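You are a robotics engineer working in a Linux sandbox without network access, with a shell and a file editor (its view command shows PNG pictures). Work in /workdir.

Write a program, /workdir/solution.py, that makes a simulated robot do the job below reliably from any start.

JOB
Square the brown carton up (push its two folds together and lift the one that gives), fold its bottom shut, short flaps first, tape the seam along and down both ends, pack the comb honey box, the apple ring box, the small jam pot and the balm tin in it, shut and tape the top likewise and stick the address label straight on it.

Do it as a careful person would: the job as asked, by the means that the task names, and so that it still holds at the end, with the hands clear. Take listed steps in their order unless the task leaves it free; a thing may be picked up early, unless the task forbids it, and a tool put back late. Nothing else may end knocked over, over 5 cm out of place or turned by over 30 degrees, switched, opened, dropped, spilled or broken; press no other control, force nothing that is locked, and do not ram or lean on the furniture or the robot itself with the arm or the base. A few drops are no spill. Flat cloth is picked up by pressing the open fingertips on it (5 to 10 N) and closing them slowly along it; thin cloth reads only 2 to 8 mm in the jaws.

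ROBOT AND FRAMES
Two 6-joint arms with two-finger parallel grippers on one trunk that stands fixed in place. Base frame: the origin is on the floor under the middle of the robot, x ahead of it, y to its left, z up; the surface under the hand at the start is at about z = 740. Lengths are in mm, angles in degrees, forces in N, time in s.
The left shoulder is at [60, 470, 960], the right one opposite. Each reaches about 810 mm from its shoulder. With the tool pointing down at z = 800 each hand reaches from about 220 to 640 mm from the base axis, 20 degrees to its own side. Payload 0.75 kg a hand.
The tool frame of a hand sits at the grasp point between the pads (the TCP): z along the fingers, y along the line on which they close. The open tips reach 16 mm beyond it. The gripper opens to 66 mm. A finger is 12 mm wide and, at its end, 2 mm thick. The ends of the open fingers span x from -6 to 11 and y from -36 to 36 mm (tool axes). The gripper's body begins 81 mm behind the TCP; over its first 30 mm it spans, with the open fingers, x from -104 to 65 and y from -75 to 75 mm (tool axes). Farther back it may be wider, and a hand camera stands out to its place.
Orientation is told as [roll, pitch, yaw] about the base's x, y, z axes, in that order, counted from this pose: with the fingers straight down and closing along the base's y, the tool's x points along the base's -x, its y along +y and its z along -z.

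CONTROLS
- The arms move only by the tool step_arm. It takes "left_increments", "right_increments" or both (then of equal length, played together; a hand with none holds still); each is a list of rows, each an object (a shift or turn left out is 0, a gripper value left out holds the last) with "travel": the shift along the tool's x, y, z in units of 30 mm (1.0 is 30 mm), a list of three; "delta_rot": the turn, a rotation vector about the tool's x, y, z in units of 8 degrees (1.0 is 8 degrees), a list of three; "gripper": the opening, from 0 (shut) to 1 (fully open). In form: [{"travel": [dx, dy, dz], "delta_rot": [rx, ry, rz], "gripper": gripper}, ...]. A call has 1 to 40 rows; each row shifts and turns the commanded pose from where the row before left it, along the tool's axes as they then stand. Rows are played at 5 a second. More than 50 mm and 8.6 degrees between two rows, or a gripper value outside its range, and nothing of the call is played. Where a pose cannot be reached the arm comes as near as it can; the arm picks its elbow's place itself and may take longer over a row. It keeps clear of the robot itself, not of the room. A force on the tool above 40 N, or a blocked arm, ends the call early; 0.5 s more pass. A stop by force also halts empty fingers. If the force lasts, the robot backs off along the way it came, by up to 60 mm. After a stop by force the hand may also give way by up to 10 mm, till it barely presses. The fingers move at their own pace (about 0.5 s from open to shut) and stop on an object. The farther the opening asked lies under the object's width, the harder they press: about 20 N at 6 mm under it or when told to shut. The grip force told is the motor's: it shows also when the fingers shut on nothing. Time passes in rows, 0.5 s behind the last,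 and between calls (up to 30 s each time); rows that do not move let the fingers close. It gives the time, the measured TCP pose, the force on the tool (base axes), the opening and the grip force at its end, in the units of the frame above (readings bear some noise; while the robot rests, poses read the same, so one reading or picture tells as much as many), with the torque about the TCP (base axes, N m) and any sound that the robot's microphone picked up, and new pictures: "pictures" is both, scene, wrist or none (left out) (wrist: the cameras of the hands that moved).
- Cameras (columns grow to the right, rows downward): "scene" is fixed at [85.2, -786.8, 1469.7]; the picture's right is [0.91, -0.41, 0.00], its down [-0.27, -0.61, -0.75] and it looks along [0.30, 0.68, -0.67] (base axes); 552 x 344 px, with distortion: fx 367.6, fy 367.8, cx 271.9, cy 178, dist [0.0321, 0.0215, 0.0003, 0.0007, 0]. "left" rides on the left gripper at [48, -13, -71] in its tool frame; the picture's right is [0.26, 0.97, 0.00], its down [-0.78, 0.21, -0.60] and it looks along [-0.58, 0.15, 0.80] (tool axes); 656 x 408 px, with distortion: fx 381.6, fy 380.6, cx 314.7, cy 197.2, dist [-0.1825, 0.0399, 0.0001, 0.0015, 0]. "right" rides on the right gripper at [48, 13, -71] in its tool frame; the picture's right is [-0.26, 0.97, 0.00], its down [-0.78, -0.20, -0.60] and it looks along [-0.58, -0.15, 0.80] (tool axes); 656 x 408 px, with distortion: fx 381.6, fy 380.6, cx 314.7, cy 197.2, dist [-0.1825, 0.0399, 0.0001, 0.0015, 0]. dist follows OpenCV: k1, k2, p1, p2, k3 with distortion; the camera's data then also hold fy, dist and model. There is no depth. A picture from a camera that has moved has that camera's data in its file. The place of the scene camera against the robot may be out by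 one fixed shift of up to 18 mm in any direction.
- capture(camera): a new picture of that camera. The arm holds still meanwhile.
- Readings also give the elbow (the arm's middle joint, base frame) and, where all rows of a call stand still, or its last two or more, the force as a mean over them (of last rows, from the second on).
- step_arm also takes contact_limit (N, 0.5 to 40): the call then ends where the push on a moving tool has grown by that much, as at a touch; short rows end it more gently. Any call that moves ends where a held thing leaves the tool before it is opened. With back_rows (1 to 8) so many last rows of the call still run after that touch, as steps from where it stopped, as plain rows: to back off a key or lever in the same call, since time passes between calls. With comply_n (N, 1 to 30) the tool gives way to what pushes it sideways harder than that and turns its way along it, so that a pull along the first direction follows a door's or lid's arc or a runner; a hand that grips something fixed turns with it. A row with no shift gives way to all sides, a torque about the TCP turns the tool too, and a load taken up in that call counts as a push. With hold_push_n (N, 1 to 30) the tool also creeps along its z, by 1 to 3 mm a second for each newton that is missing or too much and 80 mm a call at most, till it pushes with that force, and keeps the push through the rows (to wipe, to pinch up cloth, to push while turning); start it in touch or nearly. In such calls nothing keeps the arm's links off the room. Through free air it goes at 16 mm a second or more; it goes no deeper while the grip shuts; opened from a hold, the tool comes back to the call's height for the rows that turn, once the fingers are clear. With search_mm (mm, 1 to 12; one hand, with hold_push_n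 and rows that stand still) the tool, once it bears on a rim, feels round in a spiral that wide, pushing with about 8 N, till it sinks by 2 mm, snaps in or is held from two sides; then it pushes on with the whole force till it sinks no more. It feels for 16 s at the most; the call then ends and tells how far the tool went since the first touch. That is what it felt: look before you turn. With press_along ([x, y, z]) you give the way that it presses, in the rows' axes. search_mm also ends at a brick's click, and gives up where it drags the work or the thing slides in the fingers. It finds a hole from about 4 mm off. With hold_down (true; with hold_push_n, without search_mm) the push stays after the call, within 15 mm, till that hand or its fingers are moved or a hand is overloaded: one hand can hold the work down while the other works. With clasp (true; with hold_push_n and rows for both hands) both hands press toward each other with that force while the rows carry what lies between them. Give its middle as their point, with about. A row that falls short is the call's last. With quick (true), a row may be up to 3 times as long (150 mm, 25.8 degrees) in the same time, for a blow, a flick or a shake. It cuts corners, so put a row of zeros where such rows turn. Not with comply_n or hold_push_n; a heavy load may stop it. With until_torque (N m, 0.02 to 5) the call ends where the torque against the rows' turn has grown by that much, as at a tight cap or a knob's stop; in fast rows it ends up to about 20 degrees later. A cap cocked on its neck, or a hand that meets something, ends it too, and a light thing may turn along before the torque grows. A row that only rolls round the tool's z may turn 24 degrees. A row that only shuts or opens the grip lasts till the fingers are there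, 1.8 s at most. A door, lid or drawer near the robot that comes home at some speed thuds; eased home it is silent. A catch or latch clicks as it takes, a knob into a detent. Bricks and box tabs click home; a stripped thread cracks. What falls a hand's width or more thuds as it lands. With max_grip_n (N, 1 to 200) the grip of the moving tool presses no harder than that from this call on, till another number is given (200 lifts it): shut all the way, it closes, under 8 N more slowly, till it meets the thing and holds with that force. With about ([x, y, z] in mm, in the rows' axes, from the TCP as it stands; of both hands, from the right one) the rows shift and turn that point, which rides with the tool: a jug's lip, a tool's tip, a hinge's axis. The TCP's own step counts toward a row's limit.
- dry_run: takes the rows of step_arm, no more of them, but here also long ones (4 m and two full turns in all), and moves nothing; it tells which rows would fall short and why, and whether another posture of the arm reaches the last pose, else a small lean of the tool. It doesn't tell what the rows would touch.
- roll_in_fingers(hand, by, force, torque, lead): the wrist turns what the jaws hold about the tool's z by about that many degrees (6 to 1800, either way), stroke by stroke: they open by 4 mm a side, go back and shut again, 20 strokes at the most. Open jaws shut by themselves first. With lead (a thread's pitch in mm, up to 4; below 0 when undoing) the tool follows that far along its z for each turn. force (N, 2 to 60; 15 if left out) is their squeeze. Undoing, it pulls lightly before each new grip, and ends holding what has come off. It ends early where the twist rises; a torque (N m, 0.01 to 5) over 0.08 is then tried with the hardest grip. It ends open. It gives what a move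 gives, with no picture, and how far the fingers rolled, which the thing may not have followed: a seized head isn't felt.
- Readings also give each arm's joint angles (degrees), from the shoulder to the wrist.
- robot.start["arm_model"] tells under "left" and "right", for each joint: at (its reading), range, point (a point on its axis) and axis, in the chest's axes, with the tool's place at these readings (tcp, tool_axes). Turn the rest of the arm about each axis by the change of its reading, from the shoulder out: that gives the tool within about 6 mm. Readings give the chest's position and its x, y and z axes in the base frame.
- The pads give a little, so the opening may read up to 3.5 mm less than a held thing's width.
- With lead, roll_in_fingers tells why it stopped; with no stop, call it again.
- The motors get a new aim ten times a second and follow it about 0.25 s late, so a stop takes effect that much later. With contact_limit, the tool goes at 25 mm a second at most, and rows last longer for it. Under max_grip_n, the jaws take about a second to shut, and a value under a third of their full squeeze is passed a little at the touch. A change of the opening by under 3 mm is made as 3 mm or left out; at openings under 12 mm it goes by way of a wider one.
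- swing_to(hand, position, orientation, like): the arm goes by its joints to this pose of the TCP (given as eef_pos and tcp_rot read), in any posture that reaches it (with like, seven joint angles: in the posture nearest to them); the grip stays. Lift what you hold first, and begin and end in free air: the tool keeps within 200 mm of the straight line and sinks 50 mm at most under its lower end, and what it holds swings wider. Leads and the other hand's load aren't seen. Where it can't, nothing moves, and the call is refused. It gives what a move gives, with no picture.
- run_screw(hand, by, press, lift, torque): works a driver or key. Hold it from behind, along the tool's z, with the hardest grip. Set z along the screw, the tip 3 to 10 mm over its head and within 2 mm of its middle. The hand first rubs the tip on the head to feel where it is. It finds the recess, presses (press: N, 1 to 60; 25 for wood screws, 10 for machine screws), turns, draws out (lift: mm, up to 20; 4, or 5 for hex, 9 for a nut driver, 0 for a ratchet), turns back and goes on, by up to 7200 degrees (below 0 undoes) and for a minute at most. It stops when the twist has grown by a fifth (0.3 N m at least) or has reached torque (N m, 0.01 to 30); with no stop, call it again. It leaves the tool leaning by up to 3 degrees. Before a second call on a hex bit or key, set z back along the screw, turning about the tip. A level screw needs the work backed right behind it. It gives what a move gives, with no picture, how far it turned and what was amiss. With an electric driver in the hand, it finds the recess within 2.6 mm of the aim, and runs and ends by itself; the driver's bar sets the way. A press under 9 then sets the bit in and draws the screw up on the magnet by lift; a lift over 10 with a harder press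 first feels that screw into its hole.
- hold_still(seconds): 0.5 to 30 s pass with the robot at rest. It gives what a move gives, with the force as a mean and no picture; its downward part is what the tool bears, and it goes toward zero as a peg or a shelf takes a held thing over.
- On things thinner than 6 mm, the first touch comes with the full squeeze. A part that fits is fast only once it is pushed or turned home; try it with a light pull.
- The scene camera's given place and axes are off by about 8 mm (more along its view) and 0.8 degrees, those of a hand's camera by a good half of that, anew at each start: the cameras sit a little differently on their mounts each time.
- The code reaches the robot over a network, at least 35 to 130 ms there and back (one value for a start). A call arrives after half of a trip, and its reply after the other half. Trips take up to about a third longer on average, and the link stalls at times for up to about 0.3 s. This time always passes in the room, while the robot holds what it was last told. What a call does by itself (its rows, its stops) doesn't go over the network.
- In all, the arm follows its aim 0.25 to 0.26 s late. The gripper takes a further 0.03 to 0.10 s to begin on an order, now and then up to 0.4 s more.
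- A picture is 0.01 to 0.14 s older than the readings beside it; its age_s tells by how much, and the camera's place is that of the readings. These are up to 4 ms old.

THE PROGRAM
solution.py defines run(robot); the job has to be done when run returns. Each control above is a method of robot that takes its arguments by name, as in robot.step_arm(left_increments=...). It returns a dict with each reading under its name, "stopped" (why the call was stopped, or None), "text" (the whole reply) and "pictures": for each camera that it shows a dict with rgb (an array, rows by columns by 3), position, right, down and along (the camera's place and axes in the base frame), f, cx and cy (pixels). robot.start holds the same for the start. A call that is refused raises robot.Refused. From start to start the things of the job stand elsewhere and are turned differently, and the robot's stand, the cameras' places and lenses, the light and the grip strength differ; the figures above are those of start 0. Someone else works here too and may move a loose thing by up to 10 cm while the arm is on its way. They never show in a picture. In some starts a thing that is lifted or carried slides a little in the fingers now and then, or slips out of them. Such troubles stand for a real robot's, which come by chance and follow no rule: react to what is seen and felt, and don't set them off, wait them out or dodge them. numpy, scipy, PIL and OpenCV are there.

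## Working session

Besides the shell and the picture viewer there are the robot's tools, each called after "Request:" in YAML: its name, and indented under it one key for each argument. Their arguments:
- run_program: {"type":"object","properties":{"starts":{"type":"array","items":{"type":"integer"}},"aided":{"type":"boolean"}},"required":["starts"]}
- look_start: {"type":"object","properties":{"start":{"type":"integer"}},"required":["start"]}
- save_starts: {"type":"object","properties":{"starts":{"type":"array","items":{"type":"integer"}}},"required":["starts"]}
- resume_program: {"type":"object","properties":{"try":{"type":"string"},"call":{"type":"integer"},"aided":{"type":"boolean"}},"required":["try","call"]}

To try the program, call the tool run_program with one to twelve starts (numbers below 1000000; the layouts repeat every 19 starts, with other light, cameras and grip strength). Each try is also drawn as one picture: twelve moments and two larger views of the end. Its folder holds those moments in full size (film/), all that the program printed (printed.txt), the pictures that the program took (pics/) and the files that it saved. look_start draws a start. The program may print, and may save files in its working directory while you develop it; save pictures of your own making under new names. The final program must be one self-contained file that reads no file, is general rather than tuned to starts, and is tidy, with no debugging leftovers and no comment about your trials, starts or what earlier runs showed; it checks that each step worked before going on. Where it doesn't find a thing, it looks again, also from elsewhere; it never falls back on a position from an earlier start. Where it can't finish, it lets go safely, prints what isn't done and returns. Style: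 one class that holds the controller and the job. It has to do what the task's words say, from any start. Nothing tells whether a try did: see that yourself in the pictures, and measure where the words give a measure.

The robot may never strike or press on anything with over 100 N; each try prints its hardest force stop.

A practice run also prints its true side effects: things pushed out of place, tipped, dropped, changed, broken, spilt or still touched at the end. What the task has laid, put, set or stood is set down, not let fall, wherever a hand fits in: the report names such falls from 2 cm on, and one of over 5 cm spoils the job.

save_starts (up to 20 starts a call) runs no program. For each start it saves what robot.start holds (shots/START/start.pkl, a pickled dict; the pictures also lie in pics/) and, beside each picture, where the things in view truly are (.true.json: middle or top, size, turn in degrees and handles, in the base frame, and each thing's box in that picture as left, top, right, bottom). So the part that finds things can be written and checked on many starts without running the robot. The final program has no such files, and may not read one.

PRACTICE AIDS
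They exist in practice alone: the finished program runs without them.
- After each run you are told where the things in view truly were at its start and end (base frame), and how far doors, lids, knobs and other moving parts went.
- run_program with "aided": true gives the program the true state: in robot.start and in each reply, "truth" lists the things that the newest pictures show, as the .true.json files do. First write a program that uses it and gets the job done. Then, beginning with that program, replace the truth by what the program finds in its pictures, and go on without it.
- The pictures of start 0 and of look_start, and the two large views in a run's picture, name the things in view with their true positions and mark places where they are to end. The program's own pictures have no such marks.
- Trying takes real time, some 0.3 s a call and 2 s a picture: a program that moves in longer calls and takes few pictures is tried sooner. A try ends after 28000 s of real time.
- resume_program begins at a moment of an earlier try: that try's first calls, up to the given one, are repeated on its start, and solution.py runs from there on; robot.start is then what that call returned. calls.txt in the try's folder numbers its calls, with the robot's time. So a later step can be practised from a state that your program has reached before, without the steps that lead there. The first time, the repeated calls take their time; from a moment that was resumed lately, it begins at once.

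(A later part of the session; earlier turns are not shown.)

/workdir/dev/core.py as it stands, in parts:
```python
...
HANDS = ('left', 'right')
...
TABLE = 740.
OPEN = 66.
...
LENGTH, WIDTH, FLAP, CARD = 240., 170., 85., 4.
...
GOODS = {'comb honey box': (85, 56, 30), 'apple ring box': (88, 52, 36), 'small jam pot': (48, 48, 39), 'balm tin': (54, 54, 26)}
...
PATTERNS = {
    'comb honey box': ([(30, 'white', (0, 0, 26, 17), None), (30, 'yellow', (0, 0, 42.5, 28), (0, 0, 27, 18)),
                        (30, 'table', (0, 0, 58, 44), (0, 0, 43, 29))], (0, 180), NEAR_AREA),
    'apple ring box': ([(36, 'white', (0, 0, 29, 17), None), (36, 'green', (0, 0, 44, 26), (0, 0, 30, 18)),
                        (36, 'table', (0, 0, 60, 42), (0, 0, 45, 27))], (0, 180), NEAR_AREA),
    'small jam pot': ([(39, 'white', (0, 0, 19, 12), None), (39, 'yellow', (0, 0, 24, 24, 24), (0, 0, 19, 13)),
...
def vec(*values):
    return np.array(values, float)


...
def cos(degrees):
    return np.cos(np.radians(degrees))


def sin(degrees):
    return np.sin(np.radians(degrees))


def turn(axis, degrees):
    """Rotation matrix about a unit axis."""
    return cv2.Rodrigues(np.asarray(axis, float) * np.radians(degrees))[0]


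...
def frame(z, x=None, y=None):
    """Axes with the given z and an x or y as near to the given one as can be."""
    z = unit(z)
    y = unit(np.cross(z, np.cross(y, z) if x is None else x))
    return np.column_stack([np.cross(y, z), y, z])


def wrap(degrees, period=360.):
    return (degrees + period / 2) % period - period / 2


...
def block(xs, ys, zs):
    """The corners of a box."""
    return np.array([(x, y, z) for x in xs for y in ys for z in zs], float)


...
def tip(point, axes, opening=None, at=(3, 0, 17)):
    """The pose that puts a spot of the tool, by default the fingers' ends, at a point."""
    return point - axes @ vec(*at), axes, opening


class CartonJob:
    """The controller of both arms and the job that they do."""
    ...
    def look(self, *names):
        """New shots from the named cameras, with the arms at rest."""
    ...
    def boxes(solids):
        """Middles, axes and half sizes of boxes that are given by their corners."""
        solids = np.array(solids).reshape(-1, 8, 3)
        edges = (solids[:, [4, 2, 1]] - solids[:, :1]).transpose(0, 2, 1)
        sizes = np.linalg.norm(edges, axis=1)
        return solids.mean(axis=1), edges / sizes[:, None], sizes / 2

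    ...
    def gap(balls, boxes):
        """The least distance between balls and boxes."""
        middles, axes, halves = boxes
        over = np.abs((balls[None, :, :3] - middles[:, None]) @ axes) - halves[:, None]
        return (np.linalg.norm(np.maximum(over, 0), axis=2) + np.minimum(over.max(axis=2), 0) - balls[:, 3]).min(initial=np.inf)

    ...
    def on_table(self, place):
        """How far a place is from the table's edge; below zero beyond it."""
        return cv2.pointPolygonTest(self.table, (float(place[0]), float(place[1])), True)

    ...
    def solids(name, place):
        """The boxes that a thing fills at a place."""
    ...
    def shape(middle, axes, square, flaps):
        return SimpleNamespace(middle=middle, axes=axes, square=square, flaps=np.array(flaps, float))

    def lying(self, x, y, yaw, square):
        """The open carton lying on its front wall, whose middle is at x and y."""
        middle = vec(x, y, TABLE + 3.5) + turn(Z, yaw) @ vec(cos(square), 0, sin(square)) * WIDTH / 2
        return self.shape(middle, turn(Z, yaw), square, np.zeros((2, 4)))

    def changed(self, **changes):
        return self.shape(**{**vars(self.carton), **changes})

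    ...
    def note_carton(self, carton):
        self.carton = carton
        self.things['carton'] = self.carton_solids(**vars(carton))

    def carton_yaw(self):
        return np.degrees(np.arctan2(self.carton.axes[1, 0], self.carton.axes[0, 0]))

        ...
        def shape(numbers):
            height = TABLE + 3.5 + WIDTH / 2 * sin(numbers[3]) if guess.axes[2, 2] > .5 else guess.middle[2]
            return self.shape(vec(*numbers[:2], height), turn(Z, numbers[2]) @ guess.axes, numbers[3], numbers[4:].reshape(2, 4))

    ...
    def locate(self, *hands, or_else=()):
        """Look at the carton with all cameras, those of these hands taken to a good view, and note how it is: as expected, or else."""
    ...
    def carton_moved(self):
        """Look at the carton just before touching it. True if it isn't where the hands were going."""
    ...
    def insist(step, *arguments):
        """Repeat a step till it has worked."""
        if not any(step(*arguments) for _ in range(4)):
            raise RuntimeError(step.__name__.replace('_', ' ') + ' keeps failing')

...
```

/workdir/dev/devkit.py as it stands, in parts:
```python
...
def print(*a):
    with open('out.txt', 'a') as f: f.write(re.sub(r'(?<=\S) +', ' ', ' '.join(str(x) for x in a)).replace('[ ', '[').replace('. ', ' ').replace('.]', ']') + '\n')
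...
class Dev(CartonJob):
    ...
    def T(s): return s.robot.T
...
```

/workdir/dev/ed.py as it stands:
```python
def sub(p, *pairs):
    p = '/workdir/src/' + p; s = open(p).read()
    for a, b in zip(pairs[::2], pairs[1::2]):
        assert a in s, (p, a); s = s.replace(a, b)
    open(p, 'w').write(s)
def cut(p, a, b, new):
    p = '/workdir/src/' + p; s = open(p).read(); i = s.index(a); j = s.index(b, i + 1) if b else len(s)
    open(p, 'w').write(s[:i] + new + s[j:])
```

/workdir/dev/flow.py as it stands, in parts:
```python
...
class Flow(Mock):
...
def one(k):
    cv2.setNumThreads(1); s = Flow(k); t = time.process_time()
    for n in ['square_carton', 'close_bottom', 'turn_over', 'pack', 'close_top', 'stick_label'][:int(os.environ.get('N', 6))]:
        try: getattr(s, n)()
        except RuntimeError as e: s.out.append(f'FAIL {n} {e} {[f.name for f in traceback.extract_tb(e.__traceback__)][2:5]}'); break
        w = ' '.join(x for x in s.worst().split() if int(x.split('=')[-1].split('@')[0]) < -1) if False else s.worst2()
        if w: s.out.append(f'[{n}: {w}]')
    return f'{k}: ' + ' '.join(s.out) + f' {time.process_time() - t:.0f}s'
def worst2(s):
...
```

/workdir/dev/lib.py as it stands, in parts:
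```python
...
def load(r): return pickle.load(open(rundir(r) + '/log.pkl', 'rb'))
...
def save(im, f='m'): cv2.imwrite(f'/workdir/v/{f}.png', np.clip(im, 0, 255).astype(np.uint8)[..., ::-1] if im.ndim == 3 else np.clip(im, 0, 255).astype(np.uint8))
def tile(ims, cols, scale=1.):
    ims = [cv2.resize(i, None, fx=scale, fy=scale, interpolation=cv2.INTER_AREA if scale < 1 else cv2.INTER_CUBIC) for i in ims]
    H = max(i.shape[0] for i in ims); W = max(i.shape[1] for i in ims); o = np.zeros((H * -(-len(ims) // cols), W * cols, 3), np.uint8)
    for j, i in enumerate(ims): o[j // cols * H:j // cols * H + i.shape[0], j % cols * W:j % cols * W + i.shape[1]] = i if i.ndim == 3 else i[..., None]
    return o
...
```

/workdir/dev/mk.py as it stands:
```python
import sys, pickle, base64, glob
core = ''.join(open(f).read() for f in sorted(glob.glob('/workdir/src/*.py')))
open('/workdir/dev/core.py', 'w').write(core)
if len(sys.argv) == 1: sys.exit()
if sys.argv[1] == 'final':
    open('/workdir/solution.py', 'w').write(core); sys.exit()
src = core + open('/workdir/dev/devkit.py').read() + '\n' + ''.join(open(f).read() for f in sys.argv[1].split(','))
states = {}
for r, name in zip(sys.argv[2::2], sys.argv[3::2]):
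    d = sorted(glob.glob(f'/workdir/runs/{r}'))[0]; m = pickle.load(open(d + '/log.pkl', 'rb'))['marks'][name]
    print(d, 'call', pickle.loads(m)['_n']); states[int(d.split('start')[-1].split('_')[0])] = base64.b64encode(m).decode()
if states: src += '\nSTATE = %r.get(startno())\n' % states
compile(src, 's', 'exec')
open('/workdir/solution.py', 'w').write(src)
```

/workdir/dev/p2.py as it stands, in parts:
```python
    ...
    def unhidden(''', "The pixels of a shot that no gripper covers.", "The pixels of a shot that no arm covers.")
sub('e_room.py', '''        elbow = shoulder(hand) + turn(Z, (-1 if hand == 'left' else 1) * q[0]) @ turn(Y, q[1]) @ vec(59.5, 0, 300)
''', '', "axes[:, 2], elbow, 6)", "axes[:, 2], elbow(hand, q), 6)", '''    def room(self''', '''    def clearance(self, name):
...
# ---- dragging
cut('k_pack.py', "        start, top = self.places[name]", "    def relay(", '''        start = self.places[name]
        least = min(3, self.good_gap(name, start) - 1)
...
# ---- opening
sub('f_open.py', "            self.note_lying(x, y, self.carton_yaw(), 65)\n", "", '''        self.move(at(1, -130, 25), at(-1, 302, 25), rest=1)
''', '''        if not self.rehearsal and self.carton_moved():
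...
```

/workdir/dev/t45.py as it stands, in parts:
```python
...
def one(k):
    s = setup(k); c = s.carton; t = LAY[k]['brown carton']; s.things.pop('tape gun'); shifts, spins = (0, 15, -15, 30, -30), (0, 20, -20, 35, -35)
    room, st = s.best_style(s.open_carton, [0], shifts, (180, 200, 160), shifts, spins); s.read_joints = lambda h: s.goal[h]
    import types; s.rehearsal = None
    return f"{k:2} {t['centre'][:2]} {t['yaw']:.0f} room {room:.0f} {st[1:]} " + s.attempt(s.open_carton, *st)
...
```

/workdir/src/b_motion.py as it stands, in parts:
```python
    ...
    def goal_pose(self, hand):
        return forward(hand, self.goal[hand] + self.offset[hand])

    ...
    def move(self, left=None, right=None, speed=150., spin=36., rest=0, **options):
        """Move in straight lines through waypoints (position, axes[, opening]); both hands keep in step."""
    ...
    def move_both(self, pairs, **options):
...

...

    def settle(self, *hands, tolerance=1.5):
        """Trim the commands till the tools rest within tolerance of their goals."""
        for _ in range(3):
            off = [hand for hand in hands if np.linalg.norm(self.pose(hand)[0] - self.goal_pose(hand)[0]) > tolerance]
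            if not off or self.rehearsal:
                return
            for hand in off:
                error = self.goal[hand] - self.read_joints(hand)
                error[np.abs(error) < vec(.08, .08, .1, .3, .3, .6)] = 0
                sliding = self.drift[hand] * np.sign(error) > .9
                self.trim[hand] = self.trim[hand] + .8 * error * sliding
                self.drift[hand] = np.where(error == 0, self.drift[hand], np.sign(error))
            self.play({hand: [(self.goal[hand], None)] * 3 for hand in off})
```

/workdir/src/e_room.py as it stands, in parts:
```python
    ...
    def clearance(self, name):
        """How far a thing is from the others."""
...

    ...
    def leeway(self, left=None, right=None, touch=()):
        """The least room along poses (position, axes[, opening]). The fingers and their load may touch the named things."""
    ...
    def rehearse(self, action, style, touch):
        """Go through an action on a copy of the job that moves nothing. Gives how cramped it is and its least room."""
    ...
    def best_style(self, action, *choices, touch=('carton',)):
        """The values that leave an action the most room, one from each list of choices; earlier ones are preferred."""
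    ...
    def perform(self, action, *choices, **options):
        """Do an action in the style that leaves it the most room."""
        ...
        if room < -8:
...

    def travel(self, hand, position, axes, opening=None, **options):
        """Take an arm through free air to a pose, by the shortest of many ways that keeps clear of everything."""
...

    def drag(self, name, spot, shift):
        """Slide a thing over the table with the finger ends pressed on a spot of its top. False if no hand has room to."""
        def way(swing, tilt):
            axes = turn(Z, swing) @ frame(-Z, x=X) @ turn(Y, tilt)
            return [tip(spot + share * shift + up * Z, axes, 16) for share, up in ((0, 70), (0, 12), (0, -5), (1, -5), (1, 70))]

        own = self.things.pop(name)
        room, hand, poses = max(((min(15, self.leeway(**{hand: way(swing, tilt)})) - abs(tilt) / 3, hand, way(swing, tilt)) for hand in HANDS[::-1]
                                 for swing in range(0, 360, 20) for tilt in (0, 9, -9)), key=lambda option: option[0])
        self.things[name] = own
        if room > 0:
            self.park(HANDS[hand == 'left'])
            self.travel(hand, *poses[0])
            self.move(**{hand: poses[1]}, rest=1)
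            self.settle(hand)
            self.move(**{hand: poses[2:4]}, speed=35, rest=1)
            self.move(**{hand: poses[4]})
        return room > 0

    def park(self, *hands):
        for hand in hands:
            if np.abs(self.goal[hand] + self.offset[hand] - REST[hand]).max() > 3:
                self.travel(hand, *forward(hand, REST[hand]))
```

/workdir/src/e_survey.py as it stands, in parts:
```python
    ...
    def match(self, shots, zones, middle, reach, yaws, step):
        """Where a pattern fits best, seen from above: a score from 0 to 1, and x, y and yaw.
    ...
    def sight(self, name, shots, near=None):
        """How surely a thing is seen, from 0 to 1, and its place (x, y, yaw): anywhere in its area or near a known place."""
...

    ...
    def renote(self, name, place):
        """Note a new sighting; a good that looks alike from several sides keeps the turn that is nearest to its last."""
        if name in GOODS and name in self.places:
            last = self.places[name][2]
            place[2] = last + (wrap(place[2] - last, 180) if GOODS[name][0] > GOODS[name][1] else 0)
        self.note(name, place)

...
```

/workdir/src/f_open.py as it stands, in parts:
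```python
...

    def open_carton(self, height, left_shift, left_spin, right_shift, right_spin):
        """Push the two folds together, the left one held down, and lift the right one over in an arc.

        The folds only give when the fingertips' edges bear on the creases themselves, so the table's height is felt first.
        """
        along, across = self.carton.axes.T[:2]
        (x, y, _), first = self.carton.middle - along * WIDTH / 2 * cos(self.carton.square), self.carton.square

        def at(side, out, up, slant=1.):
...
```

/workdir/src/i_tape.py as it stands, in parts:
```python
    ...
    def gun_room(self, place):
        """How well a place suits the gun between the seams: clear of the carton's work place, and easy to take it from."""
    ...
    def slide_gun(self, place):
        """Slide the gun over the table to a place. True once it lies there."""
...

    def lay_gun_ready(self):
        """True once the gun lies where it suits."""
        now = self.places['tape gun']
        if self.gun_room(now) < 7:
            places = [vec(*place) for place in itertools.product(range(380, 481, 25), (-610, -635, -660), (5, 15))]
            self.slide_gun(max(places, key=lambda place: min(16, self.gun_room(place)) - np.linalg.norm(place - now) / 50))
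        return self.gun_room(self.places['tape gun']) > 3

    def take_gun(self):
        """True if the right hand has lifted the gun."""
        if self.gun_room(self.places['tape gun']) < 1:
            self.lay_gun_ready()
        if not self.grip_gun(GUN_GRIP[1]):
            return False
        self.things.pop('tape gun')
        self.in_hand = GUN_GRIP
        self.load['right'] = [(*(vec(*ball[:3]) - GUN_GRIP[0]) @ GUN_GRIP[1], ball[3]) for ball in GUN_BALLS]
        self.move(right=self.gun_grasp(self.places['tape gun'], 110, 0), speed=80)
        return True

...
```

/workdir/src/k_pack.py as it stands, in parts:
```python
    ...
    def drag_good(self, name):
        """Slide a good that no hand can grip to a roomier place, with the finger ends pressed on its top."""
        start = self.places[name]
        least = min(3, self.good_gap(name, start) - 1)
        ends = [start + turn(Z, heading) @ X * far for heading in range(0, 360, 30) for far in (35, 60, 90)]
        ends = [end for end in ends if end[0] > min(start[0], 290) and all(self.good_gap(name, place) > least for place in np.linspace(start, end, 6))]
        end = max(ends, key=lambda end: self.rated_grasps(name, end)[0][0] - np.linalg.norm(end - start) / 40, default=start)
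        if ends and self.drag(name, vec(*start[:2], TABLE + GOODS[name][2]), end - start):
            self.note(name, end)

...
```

```bash
cd /workdir/dev; cat > p1.py <<'EOF'
from ed import *
sub('b_motion.py', '''    def settle(self, *hands, tolerance=1.5):''', '''    def feel_down(self, *hands):
        """Lower the finger ends in small steps till they rest on something. Gives the height at which each hand feels it."""
        def height(hand):
            position, axes = self.goal_pose(hand) if self.rehearsal else self.pose(hand)
            return (position + block((-2, 8), vec(-1, 1) * (self.opening(hand) / 2 + 2), [17]) @ axes.T)[:, 2].min()

        if self.rehearsal:
            return [height(hand) - 9 for hand in hands]
        lags, going = dict.fromkeys(hands, 0.), hands
        for _ in range(12):
            before = {hand: height(hand) for hand in going}
            if going:
                self.move(**{hand: (self.goal_pose(hand)[0] - 2.5 * Z, None) for hand in going}, rest=1)
            lags = {hand: lags[hand] + 2.5 - (before[hand] - height(hand)) for hand in going}
            going = [hand for hand in going if lags[hand] < 3 or before[hand] - height(hand) > 1.2]
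        return [height(hand) for hand in hands]

    def settle(self, *hands, tolerance=1.5):''')
cut('e_room.py', '''    def drag(self, name, spot, shift):''', '''    def park(''', '''    def drag(self, name, spot, shift, press):
        """Slide a thing over the table with the finger ends pressed on a spot of its top. False if no hand has room to."""
        def way(swing, tilt):
            axes = turn(Z, swing) @ frame(-Z, x=X) @ turn(Y, tilt)
            return [tip(spot + share * shift + up * Z, axes, 16) for share, up in ((0, 70), (0, 25), (0, 9), (0, -5), (1, -5), (1, 70))]

        own = self.things.pop(name)
        room, hand, poses = max(((min(15, self.leeway(**{hand: way(swing, tilt)})) - abs(tilt) / 3, hand, way(swing, tilt)) for hand in HANDS[::-1]
                                 for swing in range(0, 360, 20) for tilt in (0, 9, -9)), key=lambda option: option[0])
        self.things[name] = own
        if room > 0:
            self.park(HANDS[hand == 'left'])
            self.travel(hand, *poses[0])
            self.move(**{hand: poses[1]}, rest=1)
            self.settle(hand)
            self.move(**{hand: poses[2]}, speed=30, rest=1)
            deeper = (self.feel_down(hand)[0] - spot[2] + 5 - press) * Z
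            self.move(**{hand: [(position + deeper, axes) for position, axes, _ in poses[3:5]]}, speed=35, rest=1)
            self.move(**{hand: poses[5]})
        return room > 0

''')
sub('k_pack.py', "TABLE + GOODS[name][2]), end - start):", "TABLE + GOODS[name][2]), end - start, 3):")
cut('f_open.py', '''    def open_carton(''', None, '''    def open_carton(self, left_shift, left_spin, right_shift, right_spin, higher):
        """Push the two folds together, the left one held down, and lift the right one over in an arc.

        The folds only give when the fingertips' edges bear on the creases themselves, so the table's height is felt first.
        """
        along, across = self.carton.axes.T[:2]
        (x, y, _), first = self.carton.middle - along * WIDTH / 2 * cos(self.carton.square), self.carton.square
        table = [TABLE, TABLE]

        def at(side, out, up, slant=1.):
            shift, spin = (left_shift, left_spin) if side > 0 else (right_shift, right_spin)
            back, skew = cos(spin) < 0, wrap(spin, 180)
            lean, opening = 5 + slant * (14.5 + 7 * back + abs(skew) / 4), 0 if skew else 30 - abs(shift) / 2
            axes = frame(along * side * sin(lean) - Z * cos(lean), x=along * side) @ turn(Z, spin)
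            return tip(vec(x, y, table[side < 0] + up) + out * along + shift * across, axes, opening, (8 - 10 * back, -2 * np.sign(sin(spin).round(3)), 17))

        def arc(angle, gap=0):
            early = max(0, 1 - angle / 60)
            return (at(1, 3 * early - 119 - gap, 0),
                    at(-1, 120 + WIDTH * cos(angle) - 11 * early + gap, WIDTH * sin(angle) + (8.5 + higher) * early - 4, early))

        def span():
            return np.linalg.norm(np.subtract(*(position + axes @ vec(3, 0, 17) for position, axes in map(self.pose, HANDS))))

        for hand, pose in zip(HANDS, (at(1, -132, 90), at(-1, 302, 90))):
            self.travel(hand, *pose)
        if not self.rehearsal and self.carton_moved():
            return
        self.move(at(1, -132, 28), at(-1, 302, 28), rest=1)
        self.settle(*HANDS)
        self.move(at(1, -131, 13), at(-1, 302, 13), speed=30, rest=1)
        table = self.feel_down(*HANDS)
        self.move(at(1, -129, 2), arc(first, 22)[1], speed=30, rest=1)
        self.settle('right', tolerance=.7)
        steady = self.move(*arc(first), speed=20, rest=1)
        wide = span()
        steady = steady and self.move_both([arc(first + angle) for angle in (4, 10, 16, 23, 30)], speed=25, rest=1)
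        self.probe(*table, wide, span())
        if self.rehearsal or steady and wide - span() > 6:
            self.move_both([arc(angle) for angle in (45, 60, 75, 90, 100) if angle > first + 35], speed=40, rest=3)
        else:
            self.move_both([arc(first + 15, 4)] * steady + [arc(first, 6), arc(first, 14)], speed=40)
        self.move((self.goal_pose('left')[0] + 30 * Z - 22 * along, None), (self.goal_pose('right')[0] + 50 * Z + 15 * along, None), speed=40)
        self.move((self.goal_pose('left')[0] + 130 * Z - 40 * along, None), (self.goal_pose('right')[0] + 60 * Z + 30 * along, None))
        if not self.rehearsal:
            shapes = [self.lying(x, y, self.carton_yaw(), square) for square in (65, 30, 2)]
            self.note_carton(shapes[0])
            self.locate(*HANDS, or_else=shapes[1:])

    def probe(self, *a):
        pass

    def make_room_to_open(self):
        """Slide the flat carton to where both hands get at its folds well."""
        old, least = self.carton, min(8, self.clearance('carton') - 1)

        def rating(shift):
            for share in (.3, .65, 1):
                self.note_carton(self.shape(old.middle + share * shift, old.axes, old.square, old.flaps))
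                if self.clearance('carton') < least or self.on_table(self.carton.middle) < 70:
                    return -np.inf
            room = max(self.rehearse(self.open_carton, (*style, 0, 0, 0), ['carton'])[1] for style in ((0, 0), (-30, 20), (30, 180)))
            return min(room, 14) - np.linalg.norm(shift) / 30

        shift = max((vec(x, y, 0) for x in range(-120, 121, 30) for y in range(-120, 121, 30)), key=rating)
        self.note_carton(old)
        if shift.any() and self.drag('carton', old.middle - 10 * old.axes[:, 0] + 7.5 * Z, shift, 5):
            self.note_carton(self.changed(middle=old.middle + shift))
            self.locate(*HANDS)

    def open_up(self):
        shifts, spins = (0, 15, -15, 30, -30), (0, 20, -20, 35, -35, 180, 200, 160)
        for higher in (0, -1.5, 0, 1.5, -3, 3):
            if self.carton.square < 10 and self.best_style(self.open_carton, shifts, spins, shifts, spins[:5], [0])[0] < 8:
                self.make_room_to_open()
            self.perform(self.open_carton, shifts, spins, shifts, spins, [higher])
            if self.carton.square > 48:
                return
        raise RuntimeError('the carton does not open')
''')
EOF
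python3 p1.py && python3 mk.py && cat > t51.py <<'EOF'
from flow import *
def one(k):
    cv2.setNumThreads(1); s = Flow(k); sh, sp = (0, 15, -15, 30, -30), (0, 20, -20, 35, -35, 180, 200, 160); o = f'{k}: C{s.carton.middle[:2].round()} {s.carton_yaw():.0f} gun{s.places["tape gun"].round()} '
    def b(l=8, r=5): x = CartonJob.best_style(s, s.open_carton, sh, sp[:l], sh, sp[:r], [0]); return f'{x[0]:.0f}{x[1][:4]} '
    o += b(); s.insist(s.lay_gun_ready); o += b() if s.out else ''
    if CartonJob.best_style(s, s.open_carton, sh, sp, sh, sp[:5], [0])[0] < 8: s.make_room_to_open(); o += '-> ' + b() + 'unfl ' + b(5)
    elif '80' in o[-20:] or '60' in o[-20:] or '200' in o[-20:]: o += 'unfl ' + b(5)
    return o + ' '.join(s.out)
for o in Pool(2).imap(one, range(19)): print(o.replace('. ', ' '), flush=True)
EOF
sed -i 's/def drag(s, n, p, d): s.out.append(f.drag:{n}{d.round()}.); return super().drag(n, p, d)/def drag(s, n, p, d, k): s.out.append(f"drag:{n}{d.round()}"); return super().drag(n, p, d, k)\n    def feel_down(s, *h):\n        r = s.rehearsal; s.rehearsal = True; o = super().feel_down(*h); s.rehearsal = r; return o/' flow.py; time python3 t51.py
```

```text
0: C[ 358 -280.] -90 gun[ 392 -626   10.] 12[0, 20, -15, 0] 
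1: C[ 432 -273.] -56 gun[ 485 -576    9.] 9[0, 180, 30, 0] 13[0, 180, 0, 0] unfl 8[-15, 0, 0, 0] slide[ 480 -610   15]
2: C[ 325 -272.] -105 gun[ 372 -594    0.] 11[-30, 20, 15, 0] 11[-30, 20, 15, 0] slide[ 380 -610   15]
3: C[ 288 -350.] -94 gun[ 402 -678   12.] 7[-30, 160, 0, 0] -> 7[-30, 160, 0, 0] unfl 6[-30, 20, 0, 0] 
4: C[ 368 -114.] -80 gun[ 418 -436   15.] 6[0, 0, -30, 0] 13[0, 0, 0, 0] slide[ 430 -610   15]
5: C[ 358 -230.] -90 gun[ 392 -576   10.] 18[0, 0, -15, 0] 
6: C[ 351 -278.] -96 gun[ 415 -664    1.] 13[-30, 20, 0, 0] 
7: C[ 458 -223.] -98 gun[ 529 -510    0.] 7[-30, -35, 0, 0] 7[-30, -35, 0, 0] -> 13[0, 0, 0, 0] unfl 13[0, 0, 0, 0] slide[ 480 -610   15] drag:carton[-90   0   0.]
8: C[ 404 -250.] -70 gun[ 511 -505    5.] 3[0, 20, -30, 20] 9[0, 20, 0, 0] slide[ 480 -610   15]
9: C[ 358 -230.] -90 gun[ 392 -576   10.] 17[0, 0, -15, 0] 
10: C[ 439 -193.] -95 gun[ 374 -497    5.] -17[-15, 200, -30, 0] 10[-30, 0, 0, 0] slide[ 380 -610   15]
11: C[ 327 -204.] -93 gun[ 380 -512   -6.] 17[0, 0, -15, 0] 18[0, 0, 0, 0] slide[ 380 -610   15]
12: C[ 297 -241.] -94 gun[ 360 -529   10.] 14[0, 0, -15, 0] 16[0, 0, 0, 0] slide[ 380 -610   15]
13: C[ 358 -130.] -90 gun[ 392 -476   10.] 18[0, 0, -15, 0] 20[0, 0, 0, 0] slide[ 380 -610   15]
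14: C[ 361 -296.] -62 gun[ 354 -590   14.] 1[15, 160, 30, 0] 1[15, 160, 30, 0] -> 1[15, 160, 30, 0] unfl 3[15, 0, 30, 0] slide[ 380 -635   15]
15: C[ 408 -280.] -90 gun[ 450 -620    0.] -2[-30, 20, 0, 0] -> 12[-15, 20, 0, 0] unfl 12[-15, 20, 0, 0] drag:carton[-90 -30   0.]
16: C[ 349 -248.] -65 gun[ 450 -620    0.] -6[0, 0, 15, 0] -> -6[0, 0, 15, 0] unfl -6[0, 0, 15, 0] 
17: C[ 357 -315.] -61 gun[ 450 -620    0.] 8[30, 160, 15, 0] unfl 4[30, 0, 15, 0] 
18: C[ 358 -280.] -90 gun[ 392 -626   10.] 8[-15, 0, -15, 0] -> 8[-15, 0, -15, 0] unfl 8[-15, 0, -15, 0] 
real	0m55.276s
user	1m34.191s
sys	0m0.477s
```

```bash
cd /workdir/dev; cat lay.py; ls ../runs | grep -E "start(15|16|17|34|35|36)$" | tr '\n' ' '; python3 - <<'EOF'
import pickle, glob
for k in (15,16,17):
    for d in sorted(glob.glob(f'/workdir/runs/*_start{k}'))[-1:]:
        try: L = pickle.load(open(d+'/log.pkl','rb'))['log']
        except Exception as e: print(d, e); continue
        T = L[min(14, len(L)-1)]['T']; print(d, {n: (T[n]['centre'], T[n]['yaw']) for n in ('red tape gun', 'leaflet', 'brown carton') if n in T})
EOF
```

```text
from lib import *
import json, os
def layouts():
    out = {}
    for k in range(19):
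        T = {}
        for f in glob.glob(f'/workdir/shots/{k}/**/*.true.json', recursive=True):
            j = json.load(open(f)); j = j if isinstance(j, list) else j.get('things', j)
            for t in j: T[t['name'].replace('brown carton ', '')] = t
        for d in glob.glob(f'/workdir/runs/009_start{k}') + glob.glob(f'/workdir/runs/03[678]_start{k}'):
            if os.path.exists(d + '/log.pkl'):
                L = pickle.load(open(d + '/log.pkl', 'rb'))['log']
                if L[1]['n'] == 1: T = {**L[min(10, len(L) - 1)]['T'], **T}
        out[k] = T
    return out
if __name__ == '__main__':
    ims = []
    for k, T in layouts().items():
        im = np.full((175, 290, 3), 255, np.uint8); P = lambda p: np.round(np.c_[(400 - p[:, 1]) / 4, (800 - p[:, 0]) / 4] * 8).astype(np.int32)
        def rect(c, sz, yaw, col):
            cv2.polylines(im, [P(vec(*c[:2]) + (np.array([[-1, -1], [1, -1], [1, 1], [-1, 1]]) * vec(*sz[:2]) / 2) @ turn(Z, yaw)[:2, :2].T)], True, col, 1, cv2.LINE_AA, 3)
        for y in (0,): cv2.line(im, (100, 0), (100, 175), (220, 220, 220))
        cv2.line(im, (0, 162), (290, 162), (0, 0, 0)); cv2.line(im, (0, 100), (290, 100), (220, 220, 220))
        for n, t in T.items():
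            if n == 'brown carton': rect(vec(*t['centre']) + turn(Z, t['yaw'])[:, 0] * 85, (410, 272), t['yaw'], (160, 100, 30)); rect(t['centre'], (240, 101), t['yaw'], (200, 170, 120))
            elif 'size' in t and 'centre' in t: rect(t['centre'], t['size'], t['yaw'], {'red': (255, 0, 0), 'lab': (0, 0, 0), 'lea': (128, 128, 128), 'add': (150, 150, 150)}.get(n[:3], (0, 120, 255)))
        cv2.putText(im, str(k), (3, 14), 0, .5, (0, 0, 0)); cv2.rectangle(im, (0, 0), (289, 174), (0, 0, 0)); ims.append(im)
    save(tile(ims, 5))
002_start15 036_start15 036_start16 036_start17 056_start15 056_start16 056_start17 057_start17 058_start16 /workdir/runs/056_start15 [Errno 2] No such file or directory: '/workdir/runs/056_start15/log.pkl'
/workdir/runs/058_start16 {'red tape gun': ([492.0, -605.0, 769.0], 14.0), 'leaflet': ([658.0, -254.0, 873.0], -92.0), 'brown carton': ([313.0, -171.0, 742.0], -65.0)}
/workdir/runs/057_start17 {'red tape gun': ([455.0, -621.0, 769.0], 8.0), 'leaflet': ([704.0, -297.0, 873.0], -92.0), 'brown carton': ([316.0, -241.0, 742.0], -61.0)}
```

```bash
cd /workdir/dev; sed -i "s#glob.glob(f'/workdir/runs/03\[678\]_start{k}')#glob.glob(f'/workdir/runs/03[678]_start{k}') + glob.glob(f'/workdir/runs/05[78]_start{k}')#; s/min(10, len(L) - 1)/min(14 if '_' in d and d.split('\/')[-1] > '05' else 10, len(L) - 1)/" lay.py; cat > p2.py <<'EOF'
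from ed import *
cut('i_tape.py', '''    def lay_gun_ready(''', '''    def take_gun(''', '''    def lay_gun_ready(self):
        """True once the gun lies where it suits, if it can be also out of the way of the hand that opens the carton."""
        now, flat = self.places['tape gun'], self.carton.square < 10
        hand = np.array([(*(self.carton.middle + out * self.carton.axes[:, 0] + up * Z), 32) for out, up in ((235, 30), (285, 60), (340, 75))])

        def rating(place):
            return min(16, self.gun_room(place)) + flat * np.clip(self.gap(hand, self.boxes(self.solids('tape gun', place))) - 14, -12, 0)

        if rating(now) < 7:
            places = [now] + [vec(*place) for place in itertools.product(range(380, 481, 25), range(-610, -686, -25), (5, 15))]
            self.slide_gun(max(places, key=lambda place: rating(place) - np.linalg.norm(place - now) / 50 - 20 * (self.gun_room(place) < 4)))
        return self.gun_room(self.places['tape gun']) > 3

''')
EOF
python3 p2.py && python3 mk.py && time python3 t51.py
```

```text
0: C[ 358 -280.] -90 gun[ 392 -626   10.] 12[0, 20, -15, 0] 12[0, 20, 0, 0] slide[ 430 -660    5]
1: C[ 432 -273.] -56 gun[ 485 -576    9.] 9[0, 180, 30, 0] 13[0, 180, 0, 0] unfl 8[-15, 0, 0, 0] slide[ 430 -610   15]
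2: C[ 325 -272.] -105 gun[ 372 -594    0.] 11[-30, 20, 15, 0] 11[-30, 20, 15, 0] slide[ 380 -610   15]
3: C[ 288 -350.] -94 gun[ 402 -678   12.] 7[-30, 160, 0, 0] -> 7[-30, 160, 0, 0] unfl 6[-30, 20, 0, 0] 
4: C[ 368 -114.] -80 gun[ 418 -436   15.] 6[0, 0, -30, 0] 13[0, 0, 0, 0] slide[ 430 -610   15]
5: C[ 358 -230.] -90 gun[ 392 -576   10.] 18[0, 0, -15, 0] 18[0, 0, 0, 0] slide[ 430 -610   15]
6: C[ 351 -278.] -96 gun[ 415 -664    1.] 13[-30, 20, 0, 0] 
7: C[ 458 -223.] -98 gun[ 529 -510    0.] 7[-30, -35, 0, 0] 7[-30, -35, 0, 0] -> 13[0, 0, 0, 0] unfl 13[0, 0, 0, 0] slide[ 480 -635   15] drag:carton[-90   0   0.]
8: C[ 404 -250.] -70 gun[ 511 -505    5.] 3[0, 20, -30, 20] 17[0, 20, 0, 0] slide[ 480 -685    5]
9: C[ 358 -230.] -90 gun[ 392 -576   10.] 17[0, 0, -15, 0] 17[0, 0, 0, 0] slide[ 430 -610   15]
10: C[ 439 -193.] -95 gun[ 374 -497    5.] -17[-15, 200, -30, 0] 14[-30, 0, 0, 0] slide[ 430 -635    5]
11: C[ 327 -204.] -93 gun[ 380 -512   -6.] 17[0, 0, -15, 0] 18[0, 0, 0, 0] slide[ 405 -610   15]
12: C[ 297 -241.] -94 gun[ 360 -529   10.] 14[0, 0, -15, 0] 16[0, 0, 0, 0] slide[ 380 -610   15]
13: C[ 358 -130.] -90 gun[ 392 -476   10.] 18[0, 0, -15, 0] 20[0, 0, 0, 0] slide[ 380 -610   15]
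14: C[ 361 -296.] -62 gun[ 354 -590   14.] 1[15, 160, 30, 0] 1[15, 160, 0, 0] -> 12[30, 160, 0, 0] unfl 3[15, 0, 0, 0] slide[ 380 -660    5] drag:carton[  0 -30   0.]
15: C[ 408 -280.] -90 gun[ 450 -620    0.] -2[-30, 20, 0, 0] -2[-30, 20, 0, 0] -> 12[-15, 20, 0, 0] unfl 12[-15, 20, 0, 0] slide[ 480 -660   15] drag:carton[-90 -30   0.]
16: C[ 349 -248.] -65 gun[ 492 -605   14.] -6[0, 0, 0, 0] -6[0, 0, 0, 0] -> 5[15, 160, 0, 0] unfl -2[15, 0, 0, 0] slide[ 480 -685   15] drag:carton[  0 -30   0.]
17: C[ 357 -315.] -61 gun[ 455 -621    8.] 8[30, 160, 30, 0] 8[30, 160, 0, 0] unfl 4[30, 0, 0, 0] slide[ 380 -685    5]
18: C[ 358 -280.] -90 gun[ 392 -626   10.] 8[-15, 0, -15, 0] 8[-15, 0, 0, 0] -> 11[-15, 20, 0, 0] unfl 11[-15, 20, 0, 0] slide[ 430 -660    5] drag:carton[-30 -30   0.]
real	0m58.722s
user	1m40.703s
sys	0m0.365s
```

```bash
cd /workdir/dev; cat > t52.py <<'EOF'
from flow import *
for k in range(19):
    s = Flow(k); hand = np.array([(*(s.carton.middle + out * s.carton.axes[:, 0] + up * Z), 32) for out, up in ((235, 30), (285, 60), (340, 75))])
    print(k, round(s.gun_room(s.places['tape gun'])), round(s.gap(hand, s.boxes(s.things['tape gun']))), end=' | ')
EOF
python3 t52.py
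```

```text
0 21 -23 | 1 5 -9 | 2 2 0 | 3 24 7 | 4 -62 -26 | 5 8 -23 | 6 17 30 | 7 -25 -13 | 8 -28 -26 | 9 8 -23 | 10 -998 -29 | 11 -999 -5 | 12 -16 -4 | 13 -42 -23 | 14 3 -23 | 15 11 -6 | 16 16 -11 | 17 16 -26 | 18 21 -23 | 
```

```bash
cd /workdir/dev; cat > p3.py <<'EOF'
from ed import *
cut('i_tape.py', '''    def lay_gun_ready(''', '''    def take_gun(''', '''    def gun_place(self):
        """A near place that suits the gun and, while the carton is flat, is out of the way of the hand that opens it."""
        hand = np.array([(*(self.carton.middle + out * self.carton.axes[:, 0] + up * Z), 30) for out, up in ((235, 30), (285, 70), (335, 85))])

        def rating(place):
            in_the_way = np.clip(12 - self.gap(hand, self.boxes(self.solids('tape gun', place))), 0, 30) / 3 * (self.carton.square < 10)
            room = self.gun_room(place)
            return min(room, 16, 5 * room - 24) - in_the_way - np.linalg.norm(place - self.places['tape gun']) / 50

        return max((vec(*place) for place in itertools.product(range(380, 481, 25), range(-610, -686, -25), (5, 15))), key=rating)

    def lay_gun_ready(self):
        """True once the gun lies where it suits."""
        if self.gun_room(self.places['tape gun']) < 7:
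            self.slide_gun(self.gun_place())
        return self.gun_room(self.places['tape gun']) > 3

''')
cut('f_open.py', '''    def open_up(''', None, '''    def open_up(self):
        shifts, spins = (0, 15, -15, 30, -30), (0, 20, -20, 35, -35, 180, 200, 160)

        def cramped(wanted):
            return self.carton.square < 10 and self.best_style(self.open_carton, shifts, spins, shifts, spins[:5], [0])[0] < wanted

        for higher in (0, -1.5, 0, 1.5, -3, 3):
            if cramped(7):
                self.make_room_to_open()
                if cramped(3):
                    self.slide_gun(self.gun_place())
                    self.make_room_to_open()
            self.perform(self.open_carton, shifts, spins, shifts, spins, [higher])
            if self.carton.square > 48:
                return
        raise RuntimeError('the carton does not open')
''')
EOF
python3 p3.py && python3 mk.py && cat > t51.py <<'EOF'
from flow import *
def one(k):
    cv2.setNumThreads(1); s = Flow(k); o = []
    def perform(a, *c, **kw): r = CartonJob.best_style(s, a, *c); o.append(f'{r[0]:.0f}{r[1][:4]}'); s.carton.square = 60
    s.perform = perform; t = time.process_time(); s.insist(s.lay_gun_ready); s.open_up()
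    return f'{k}: {o[0]} ' + ' '.join(x for x in s.out if '=' not in x) + f' {time.process_time() - t:.0f}s'
for o in Pool(2).imap(one, range(19)): print(o.replace('. ', ' '), flush=True)
EOF
time python3 t51.py
```

```text
0: 12[0, 20, -15, 0]  4s
1: 13[0, 180, 0, 0] slide[ 480 -635   15] 4s
2: 11[-30, 20, 15, 0] slide[ 380 -610   15] 3s
3: 7[-30, 160, 0, 0]  2s
4: 13[0, 0, 0, 0] slide[ 430 -610   15] 2s
5: 18[0, 0, -15, 0]  3s
6: 13[-30, 20, 0, 0]  2s
7: 7[-30, -35, 0, 0] slide[ 480 -610   15] 2s
8: 17[0, 20, 0, 0] slide[ 405 -635   15] 4s
9: 17[0, 0, -15, 0]  3s
10: 14[-30, 0, 0, 0] slide[ 380 -635    5] 2s
11: 18[0, 0, 0, 0] slide[ 380 -610   15] 2s
12: 16[0, 0, 0, 0] slide[ 380 -610   15] 2s
13: 20[0, 0, 0, 0] slide[ 380 -610   15] 2s
14: 12[30, 160, 0, 0] slide[ 380 -660    5] drag:carton[  0 -30   0.] 7s
15: 12[-15, 20, 0, 0] drag:carton[-90 -30   0.] 7s
16: -6[0, 0, 0, 0] slide[ 480 -660   15] 8s
17: 8[30, 160, 30, 0]  3s
18: 8[-15, 0, -15, 0]  3s
real	0m36.141s
user	1m5.962s
sys	0m0.351s
```

```bash
cd /workdir/dev; cat > p4.py <<'EOF'
from ed import *
sub('e_room.py', 'def drag(self, name, spot, shift, press):', 'def drag(self, name, spot, shift, press, spin=0):',
 '''            axes = turn(Z, swing) @ frame(-Z, x=X) @ turn(Y, tilt)
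            return [tip(spot + share * shift + up * Z, axes, 16) for share, up in ((0, 70), (0, 25), (0, 9), (0, -5), (1, -5), (1, 70))]
''', '''            return [tip(spot + share * shift + up * Z, turn(Z, swing + share * spin) @ frame(-Z, x=X) @ turn(Y, tilt), OPEN if spin else 16)
                    for share, up in ((0, 70), (0, 25), (0, 9), (0, -5), (1, -5), (1, 70))]
''', 'speed=35, rest=1)\n            self.move(**{hand: poses[5]})', 'speed=35, spin=10, rest=1)\n            self.move(**{hand: poses[5]})')
cut('f_open.py', '''    def make_room_to_open(''', '''    def open_up(''', '''    def make_room_to_open(self):
        """Slide and turn the flat carton to where both hands get at its folds well."""
        old, least = self.carton, min(8, self.clearance('carton') - 1)

        def moved(x, y, spin):
            return self.shape(old.middle + (x, y, 0), turn(Z, spin) @ old.axes, old.square, old.flaps)

        def rating(change):
            for share in (1, .3, .65, 1):
                self.note_carton(moved(*share * vec(*change)))
                if self.clearance('carton') < least or self.on_table(self.carton.middle) < 70:
                    return -np.inf
            room = max(self.rehearse(self.open_carton, (*style, 0, 0, 0), ['carton'])[1] for style in ((0, 0), (-30, 20)))
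            return min(room, 14) - np.hypot(*change[:2]) / 30 - abs(change[2]) / 15

        crooked = -85 - self.carton_yaw()
        change = max(itertools.product(range(-120, 121, 30), range(-120, 121, 30), (0, crooked / 2, crooked) if abs(crooked) > 12 else [0]), key=rating)
        self.note_carton(old)
        if any(change) and self.drag('carton', old.middle + 7.5 * Z, vec(*change[:2], 0), 5, change[2]):
            self.note_carton(moved(*change))
            self.locate(*HANDS)

''')
sub('f_open.py', 'shifts, spins, shifts, spins[:5], [0])[0] < wanted', 'shifts, spins[:5], shifts, spins[:5], [0])[0] < wanted')
EOF
python3 p4.py && python3 mk.py && sed -i 's/def drag(s, n, p, d, k): s.out.append(f"drag:{n}{d.round()}"); return super().drag(n, p, d, k)/def drag(s, n, p, d, k, w=0): s.out.append(f"drag:{n}{d.round()}{w:.0f}"); return super().drag(n, p, d, k, w)/' flow.py; time python3 t51.py
```

```text
0: 12[0, 20, -15, 0]  4s
1: 13[0, 180, 0, 0] slide[ 480 -635   15] 3s
2: 11[-30, 20, 15, 0] slide[ 380 -610   15] 3s
3: 7[-30, 160, 0, 0]  4s
4: 13[0, 0, 0, 0] slide[ 430 -610   15] 2s
5: 18[0, 0, -15, 0]  3s
6: 13[-30, 20, 0, 0]  2s
7: 7[-30, -35, 0, 0] slide[ 480 -610   15] 2s
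8: 17[0, 20, 0, 0] slide[ 405 -635   15] 4s
9: 17[0, 0, -15, 0]  3s
10: 14[-30, 0, 0, 0] slide[ 380 -635    5] 2s
11: 18[0, 0, 0, 0] slide[ 380 -610   15] 2s
12: 16[0, 0, 0, 0] slide[ 380 -610   15] 2s
13: 20[0, 0, 0, 0] slide[ 380 -610   15] 2s
14: 12[0, 20, 15, 0] slide[ 380 -660    5] drag:carton[30  0  0.]-12 9s
15: 12[-15, 20, 0, 0] drag:carton[-90 -30   0.]0 7s
16: 18[0, 0, 0, 0] drag:carton[-30   0   0.]-20 10s
17: 14[0, 0, 0, 0] drag:carton[-30  30   0.]-24 8s
18: 8[-15, 0, -15, 0]  3s
real	0m42.819s
user	1m14.094s
sys	0m0.311s
```

```bash
cd /workdir/dev; cat > p5.py <<'EOF'
from ed import *
sub('f_open.py', '''            back, skew = cos(spin) < 0, wrap(spin, 180)
            lean, opening = 5 + slant * (14.5 + 7 * back + abs(skew) / 4), 0 if skew else 30 - abs(shift) / 2
''', '''            lean, opening = 5 + slant * (14.5 + abs(spin) / 4), 0 if spin else 30 - abs(shift) / 2
''', '(8 - 10 * back, -2 * np.sign(sin(spin).round(3)), 17)', '(8, -2 * np.sign(spin), 17)', '(0, 20, -20, 35, -35, 180, 200, 160)', '(0, 20, -20, 35, -35)',
 'shifts, spins[:5], shifts, spins[:5], [0])[0] < wanted', 'shifts, spins[:3], shifts, spins[:3], [0])[0] < wanted')
sub('e_survey.py', '''        last = self.places[name]
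        score, place = self.sight(name, self.look(hand), last)
        if score < .3 or''', '''        last, shots = self.places[name], self.look(hand)
        score, place = self.sight(name, shots, last)
        if score <= .6:
            score, place = self.match(shots, PATTERNS[name][0], last[:2], (30, 30), last[2:], 2.)
        if score < .3 or''')
EOF
python3 p5.py; python3 mk.py; cat lib.py; for d in ../runs/04[5-9]* ../runs/05[0-5]*; do echo $d $(grep -a "^==" $d/out.txt | tr '\n' ' ' | cut -c1-150) $(ls $d/c*.png | wc -l); done
```

```text
from core import *
import pickle, glob, sys, time
np.set_printoptions(precision=1, suppress=True, linewidth=220)
def rundir(r): return sorted(glob.glob(f'/workdir/runs/{r}'))[-1]
def load(r): return pickle.load(open(rundir(r) + '/log.pkl', 'rb'))
def RPY(*a): return Rotation.from_euler('xyz', a, degrees=True).as_matrix() @ TOOL_DOWN
def offline(r, mark=None, calibrated=True, ns=None):
    D = load(r); s = CartonJob.__new__(CartonJob); s.mount = D['mount']; s.balance = D.get('balance') or {h: np.ones(3) for h in HANDS + ('scene',)}
    if mark: s.__dict__.update(pickle.loads(D['marks'][mark]))
    s.offset = D['offset'] if calibrated else {h: np.zeros(6) for h in HANDS}
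    s.mount_error = D['mount_error'] if calibrated else {h: np.zeros(6) for h in HANDS + ('scene',)}
    shots = []
    for x in D['shots']:
        if ns is not None and x['n'] not in ns: continue
        if 'args' not in x:
            x['args'] = (x['name'], dict(rgb=x['rgb'], f=x['focal'][0], fy=x['focal'][1], cx=x['middle'][0], cy=x['middle'][1], dist=x['dist'], position=x['given'][0], right=x['given'][1][:, 0], down=x['given'][1][:, 1], along=x['given'][1][:, 2]), x['joints'], x['openings'])
        if x['args'][1]['rgb'] is None: x['args'][1]['rgb'] = cv2.imread(f"{rundir(r)}/c{x['n']:03d}_{x['args'][0]}.png")[..., ::-1]
        sh = s.develop(*x['args']); sh.n = x['n']; sh.T = x['T']; shots.append(sh)
    return s, shots, D
def save(im, f='m'): cv2.imwrite(f'/workdir/v/{f}.png', np.clip(im, 0, 255).astype(np.uint8)[..., ::-1] if im.ndim == 3 else np.clip(im, 0, 255).astype(np.uint8))
def tile(ims, cols, scale=1.):
    ims = [cv2.resize(i, None, fx=scale, fy=scale, interpolation=cv2.INTER_AREA if scale < 1 else cv2.INTER_CUBIC) for i in ims]
    H = max(i.shape[0] for i in ims); W = max(i.shape[1] for i in ims); o = np.zeros((H * -(-len(ims) // cols), W * cols, 3), np.uint8)
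    for j, i in enumerate(ims): o[j // cols * H:j // cols * H + i.shape[0], j % cols * W:j % cols * W + i.shape[1]] = i if i.ndim == 3 else i[..., None]
    return o
def rq(rep, h):
    r = vec(*rep[h + '_joint angles'])[[0, 1, 3, 4, 5, 6]]; return inverse(h, vec(*rep[h + '_eef_pos']), RPY(*rep[h + '_tcp_rot']), r)
def draw(s, sh, solids, col=(255, 0, 255)):
    im = sh.raw.copy()
    if hasattr(sh, 'seen'): im[~sh.seen] //= 2
    for so in solids:
        cs, _ = cv2.findContours(s.outline(sh, [so]), cv2.RETR_EXTERNAL, cv2.CHAIN_APPROX_SIMPLE); cv2.drawContours(im, cs, -1, col, 1)
    cv2.putText(im, f'{sh.n} {sh.name}', (5, 20), 0, .7, (255, 255, 0), 2); return im
../runs/045_start18 == mark crease_short_flaps at call 275 == mark shut_flaps at call 294 == mark start_tape at call 312 0
../runs/046_start18 == mark shut at call 314 0
../runs/047_start18 == mark shut_flaps at call 299 == mark start_tape at call 314 == mark end_tape at call 325 == mark closed at call 335 == mark end at call 339 0
../runs/048_start18 == mark shut_flaps at call 297 == mark start_tape at call 314 == mark end_tape at call 323 == mark closed at call 335 == mark end at call 339 0
../runs/049_start18 == mark start_tape at call 317 == mark end_tape at call 330 == mark closed at call 342 == mark end at call 346 0
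../runs/050_start18 0
../runs/051_start18 0
../runs/052_start18 == mark lab at call 360 0
../runs/053_start18 == mark at at call 368 == mark pinched at call 370 == mark label at call 378 0
../runs/054_start18 == mark done at call 400 0
../runs/055_start13 == find_things #14 51s == open_carton #42 120s 0ls: cannot access '../runs/045_start18/c*.png': No such file or directory
ls: cannot access '../runs/046_start18/c*.png': No such file or directory
ls: cannot access '../runs/047_start18/c*.png': No such file or directory
ls: cannot access '../runs/048_start18/c*.png': No such file or directory
ls: cannot access '../runs/049_start18/c*.png': No such file or directory
ls: cannot access '../runs/050_start18/c*.png': No such file or directory
ls: cannot access '../runs/051_start18/c*.png': No such file or directory
ls: cannot access '../runs/052_start18/c*.png': No such file or directory
ls: cannot access '../runs/053_start18/c*.png': No such file or directory
ls: cannot access '../runs/054_start18/c*.png': No such file or directory
ls: cannot access '../runs/055_start13/c*.png': No such file or directory
```

```bash
cd /workdir/dev; ls ../runs/049_start18 ../runs/049_start18/pics | head -40 | tr '\n' ' '; python3 - <<'EOF'
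from lib import *
for r in ('047_start18', '049_start18', '054_start18'):
    D = load(r); print(r, [(x['n'], x['args'][0] if 'args' in x else x['name'], (x['args'][1]['rgb'] is not None) if 'args' in x else 'old') for x in D['shots']])
EOF
```

```text
../runs/049_start18: c298_left.jpg c298_right.jpg c298_scene.jpg c310_left.jpg c310_scene.jpg c312_left.jpg c312_scene.jpg c314_left.jpg c314_scene.jpg c316_left.jpg c316_scene.jpg c320_left.jpg c320_scene.jpg c323_left.jpg c323_scene.jpg c325_left.jpg c325_scene.jpg c327_left.jpg c327_scene.jpg c342_left.jpg c342_right.jpg c342_scene.jpg c344_right.jpg c346_left.jpg calls.txt film film.png log.pkl out.txt pics printed.txt solution.py  ../runs/049_start18/pics: 356_left.json 356_left.png 356_right.json 356_right.png 356_scene.json 047_start18 [(276, 'left', True), (276, 'right', True), (276, 'scene', True), (300, 'left', True), (300, 'right', True), (300, 'scene', True), (309, 'left', True), (309, 'scene', True), (311, 'left', True), (311, 'scene', True), (313, 'left', True), (313, 'scene', True), (319, 'left', True), (319, 'scene', True), (323, 'left', True), (323, 'scene', True), (335, 'left', True), (335, 'right', True), (335, 'scene', True), (337, 'right', True), (339, 'left', True)]
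049_start18 [(298, 'left', True), (298, 'right', True), (298, 'scene', True), (310, 'left', True), (310, 'scene', True), (312, 'left', True), (312, 'scene', True), (314, 'left', True), (314, 'scene', True), (316, 'left', True), (316, 'scene', True), (320, 'left', True), (320, 'scene', True), (323, 'left', True), (323, 'scene', True), (325, 'left', True), (325, 'scene', True), (327, 'left', True), (327, 'scene', True), (342, 'left', True), (342, 'right', True), (342, 'scene', True), (344, 'right', True), (346, 'left', True)]
054_start18 [(385, 'left', True), (385, 'right', True), (385, 'scene', True), (387, 'left', True), (387, 'right', True), (387, 'scene', True), (389, 'left', True), (389, 'right', True), (389, 'scene', True), (392, 'left', True), (392, 'right', True), (392, 'scene', True), (394, 'left', True), (394, 'right', True), (394, 'scene', True), (396, 'left', True), (396, 'right', True), (396, 'scene', True), (400, 'left', True), (400, 'right', True), (400, 'scene', True), (402, 'right', True)]
```

```bash
cd /workdir/dev; rm -f ../v/m.png; python3 - <<'EOF'
from lib import *
ims = [cv2.imread(f'../runs/049_start18/{f}.jpg')[..., ::-1] for f in ('c342_left', 'c342_right', 'c344_right', 'c346_left', 'c342_scene', 'c316_left')]
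save(tile(ims, 3, .8))
EOF
```

```text
(no output)
```

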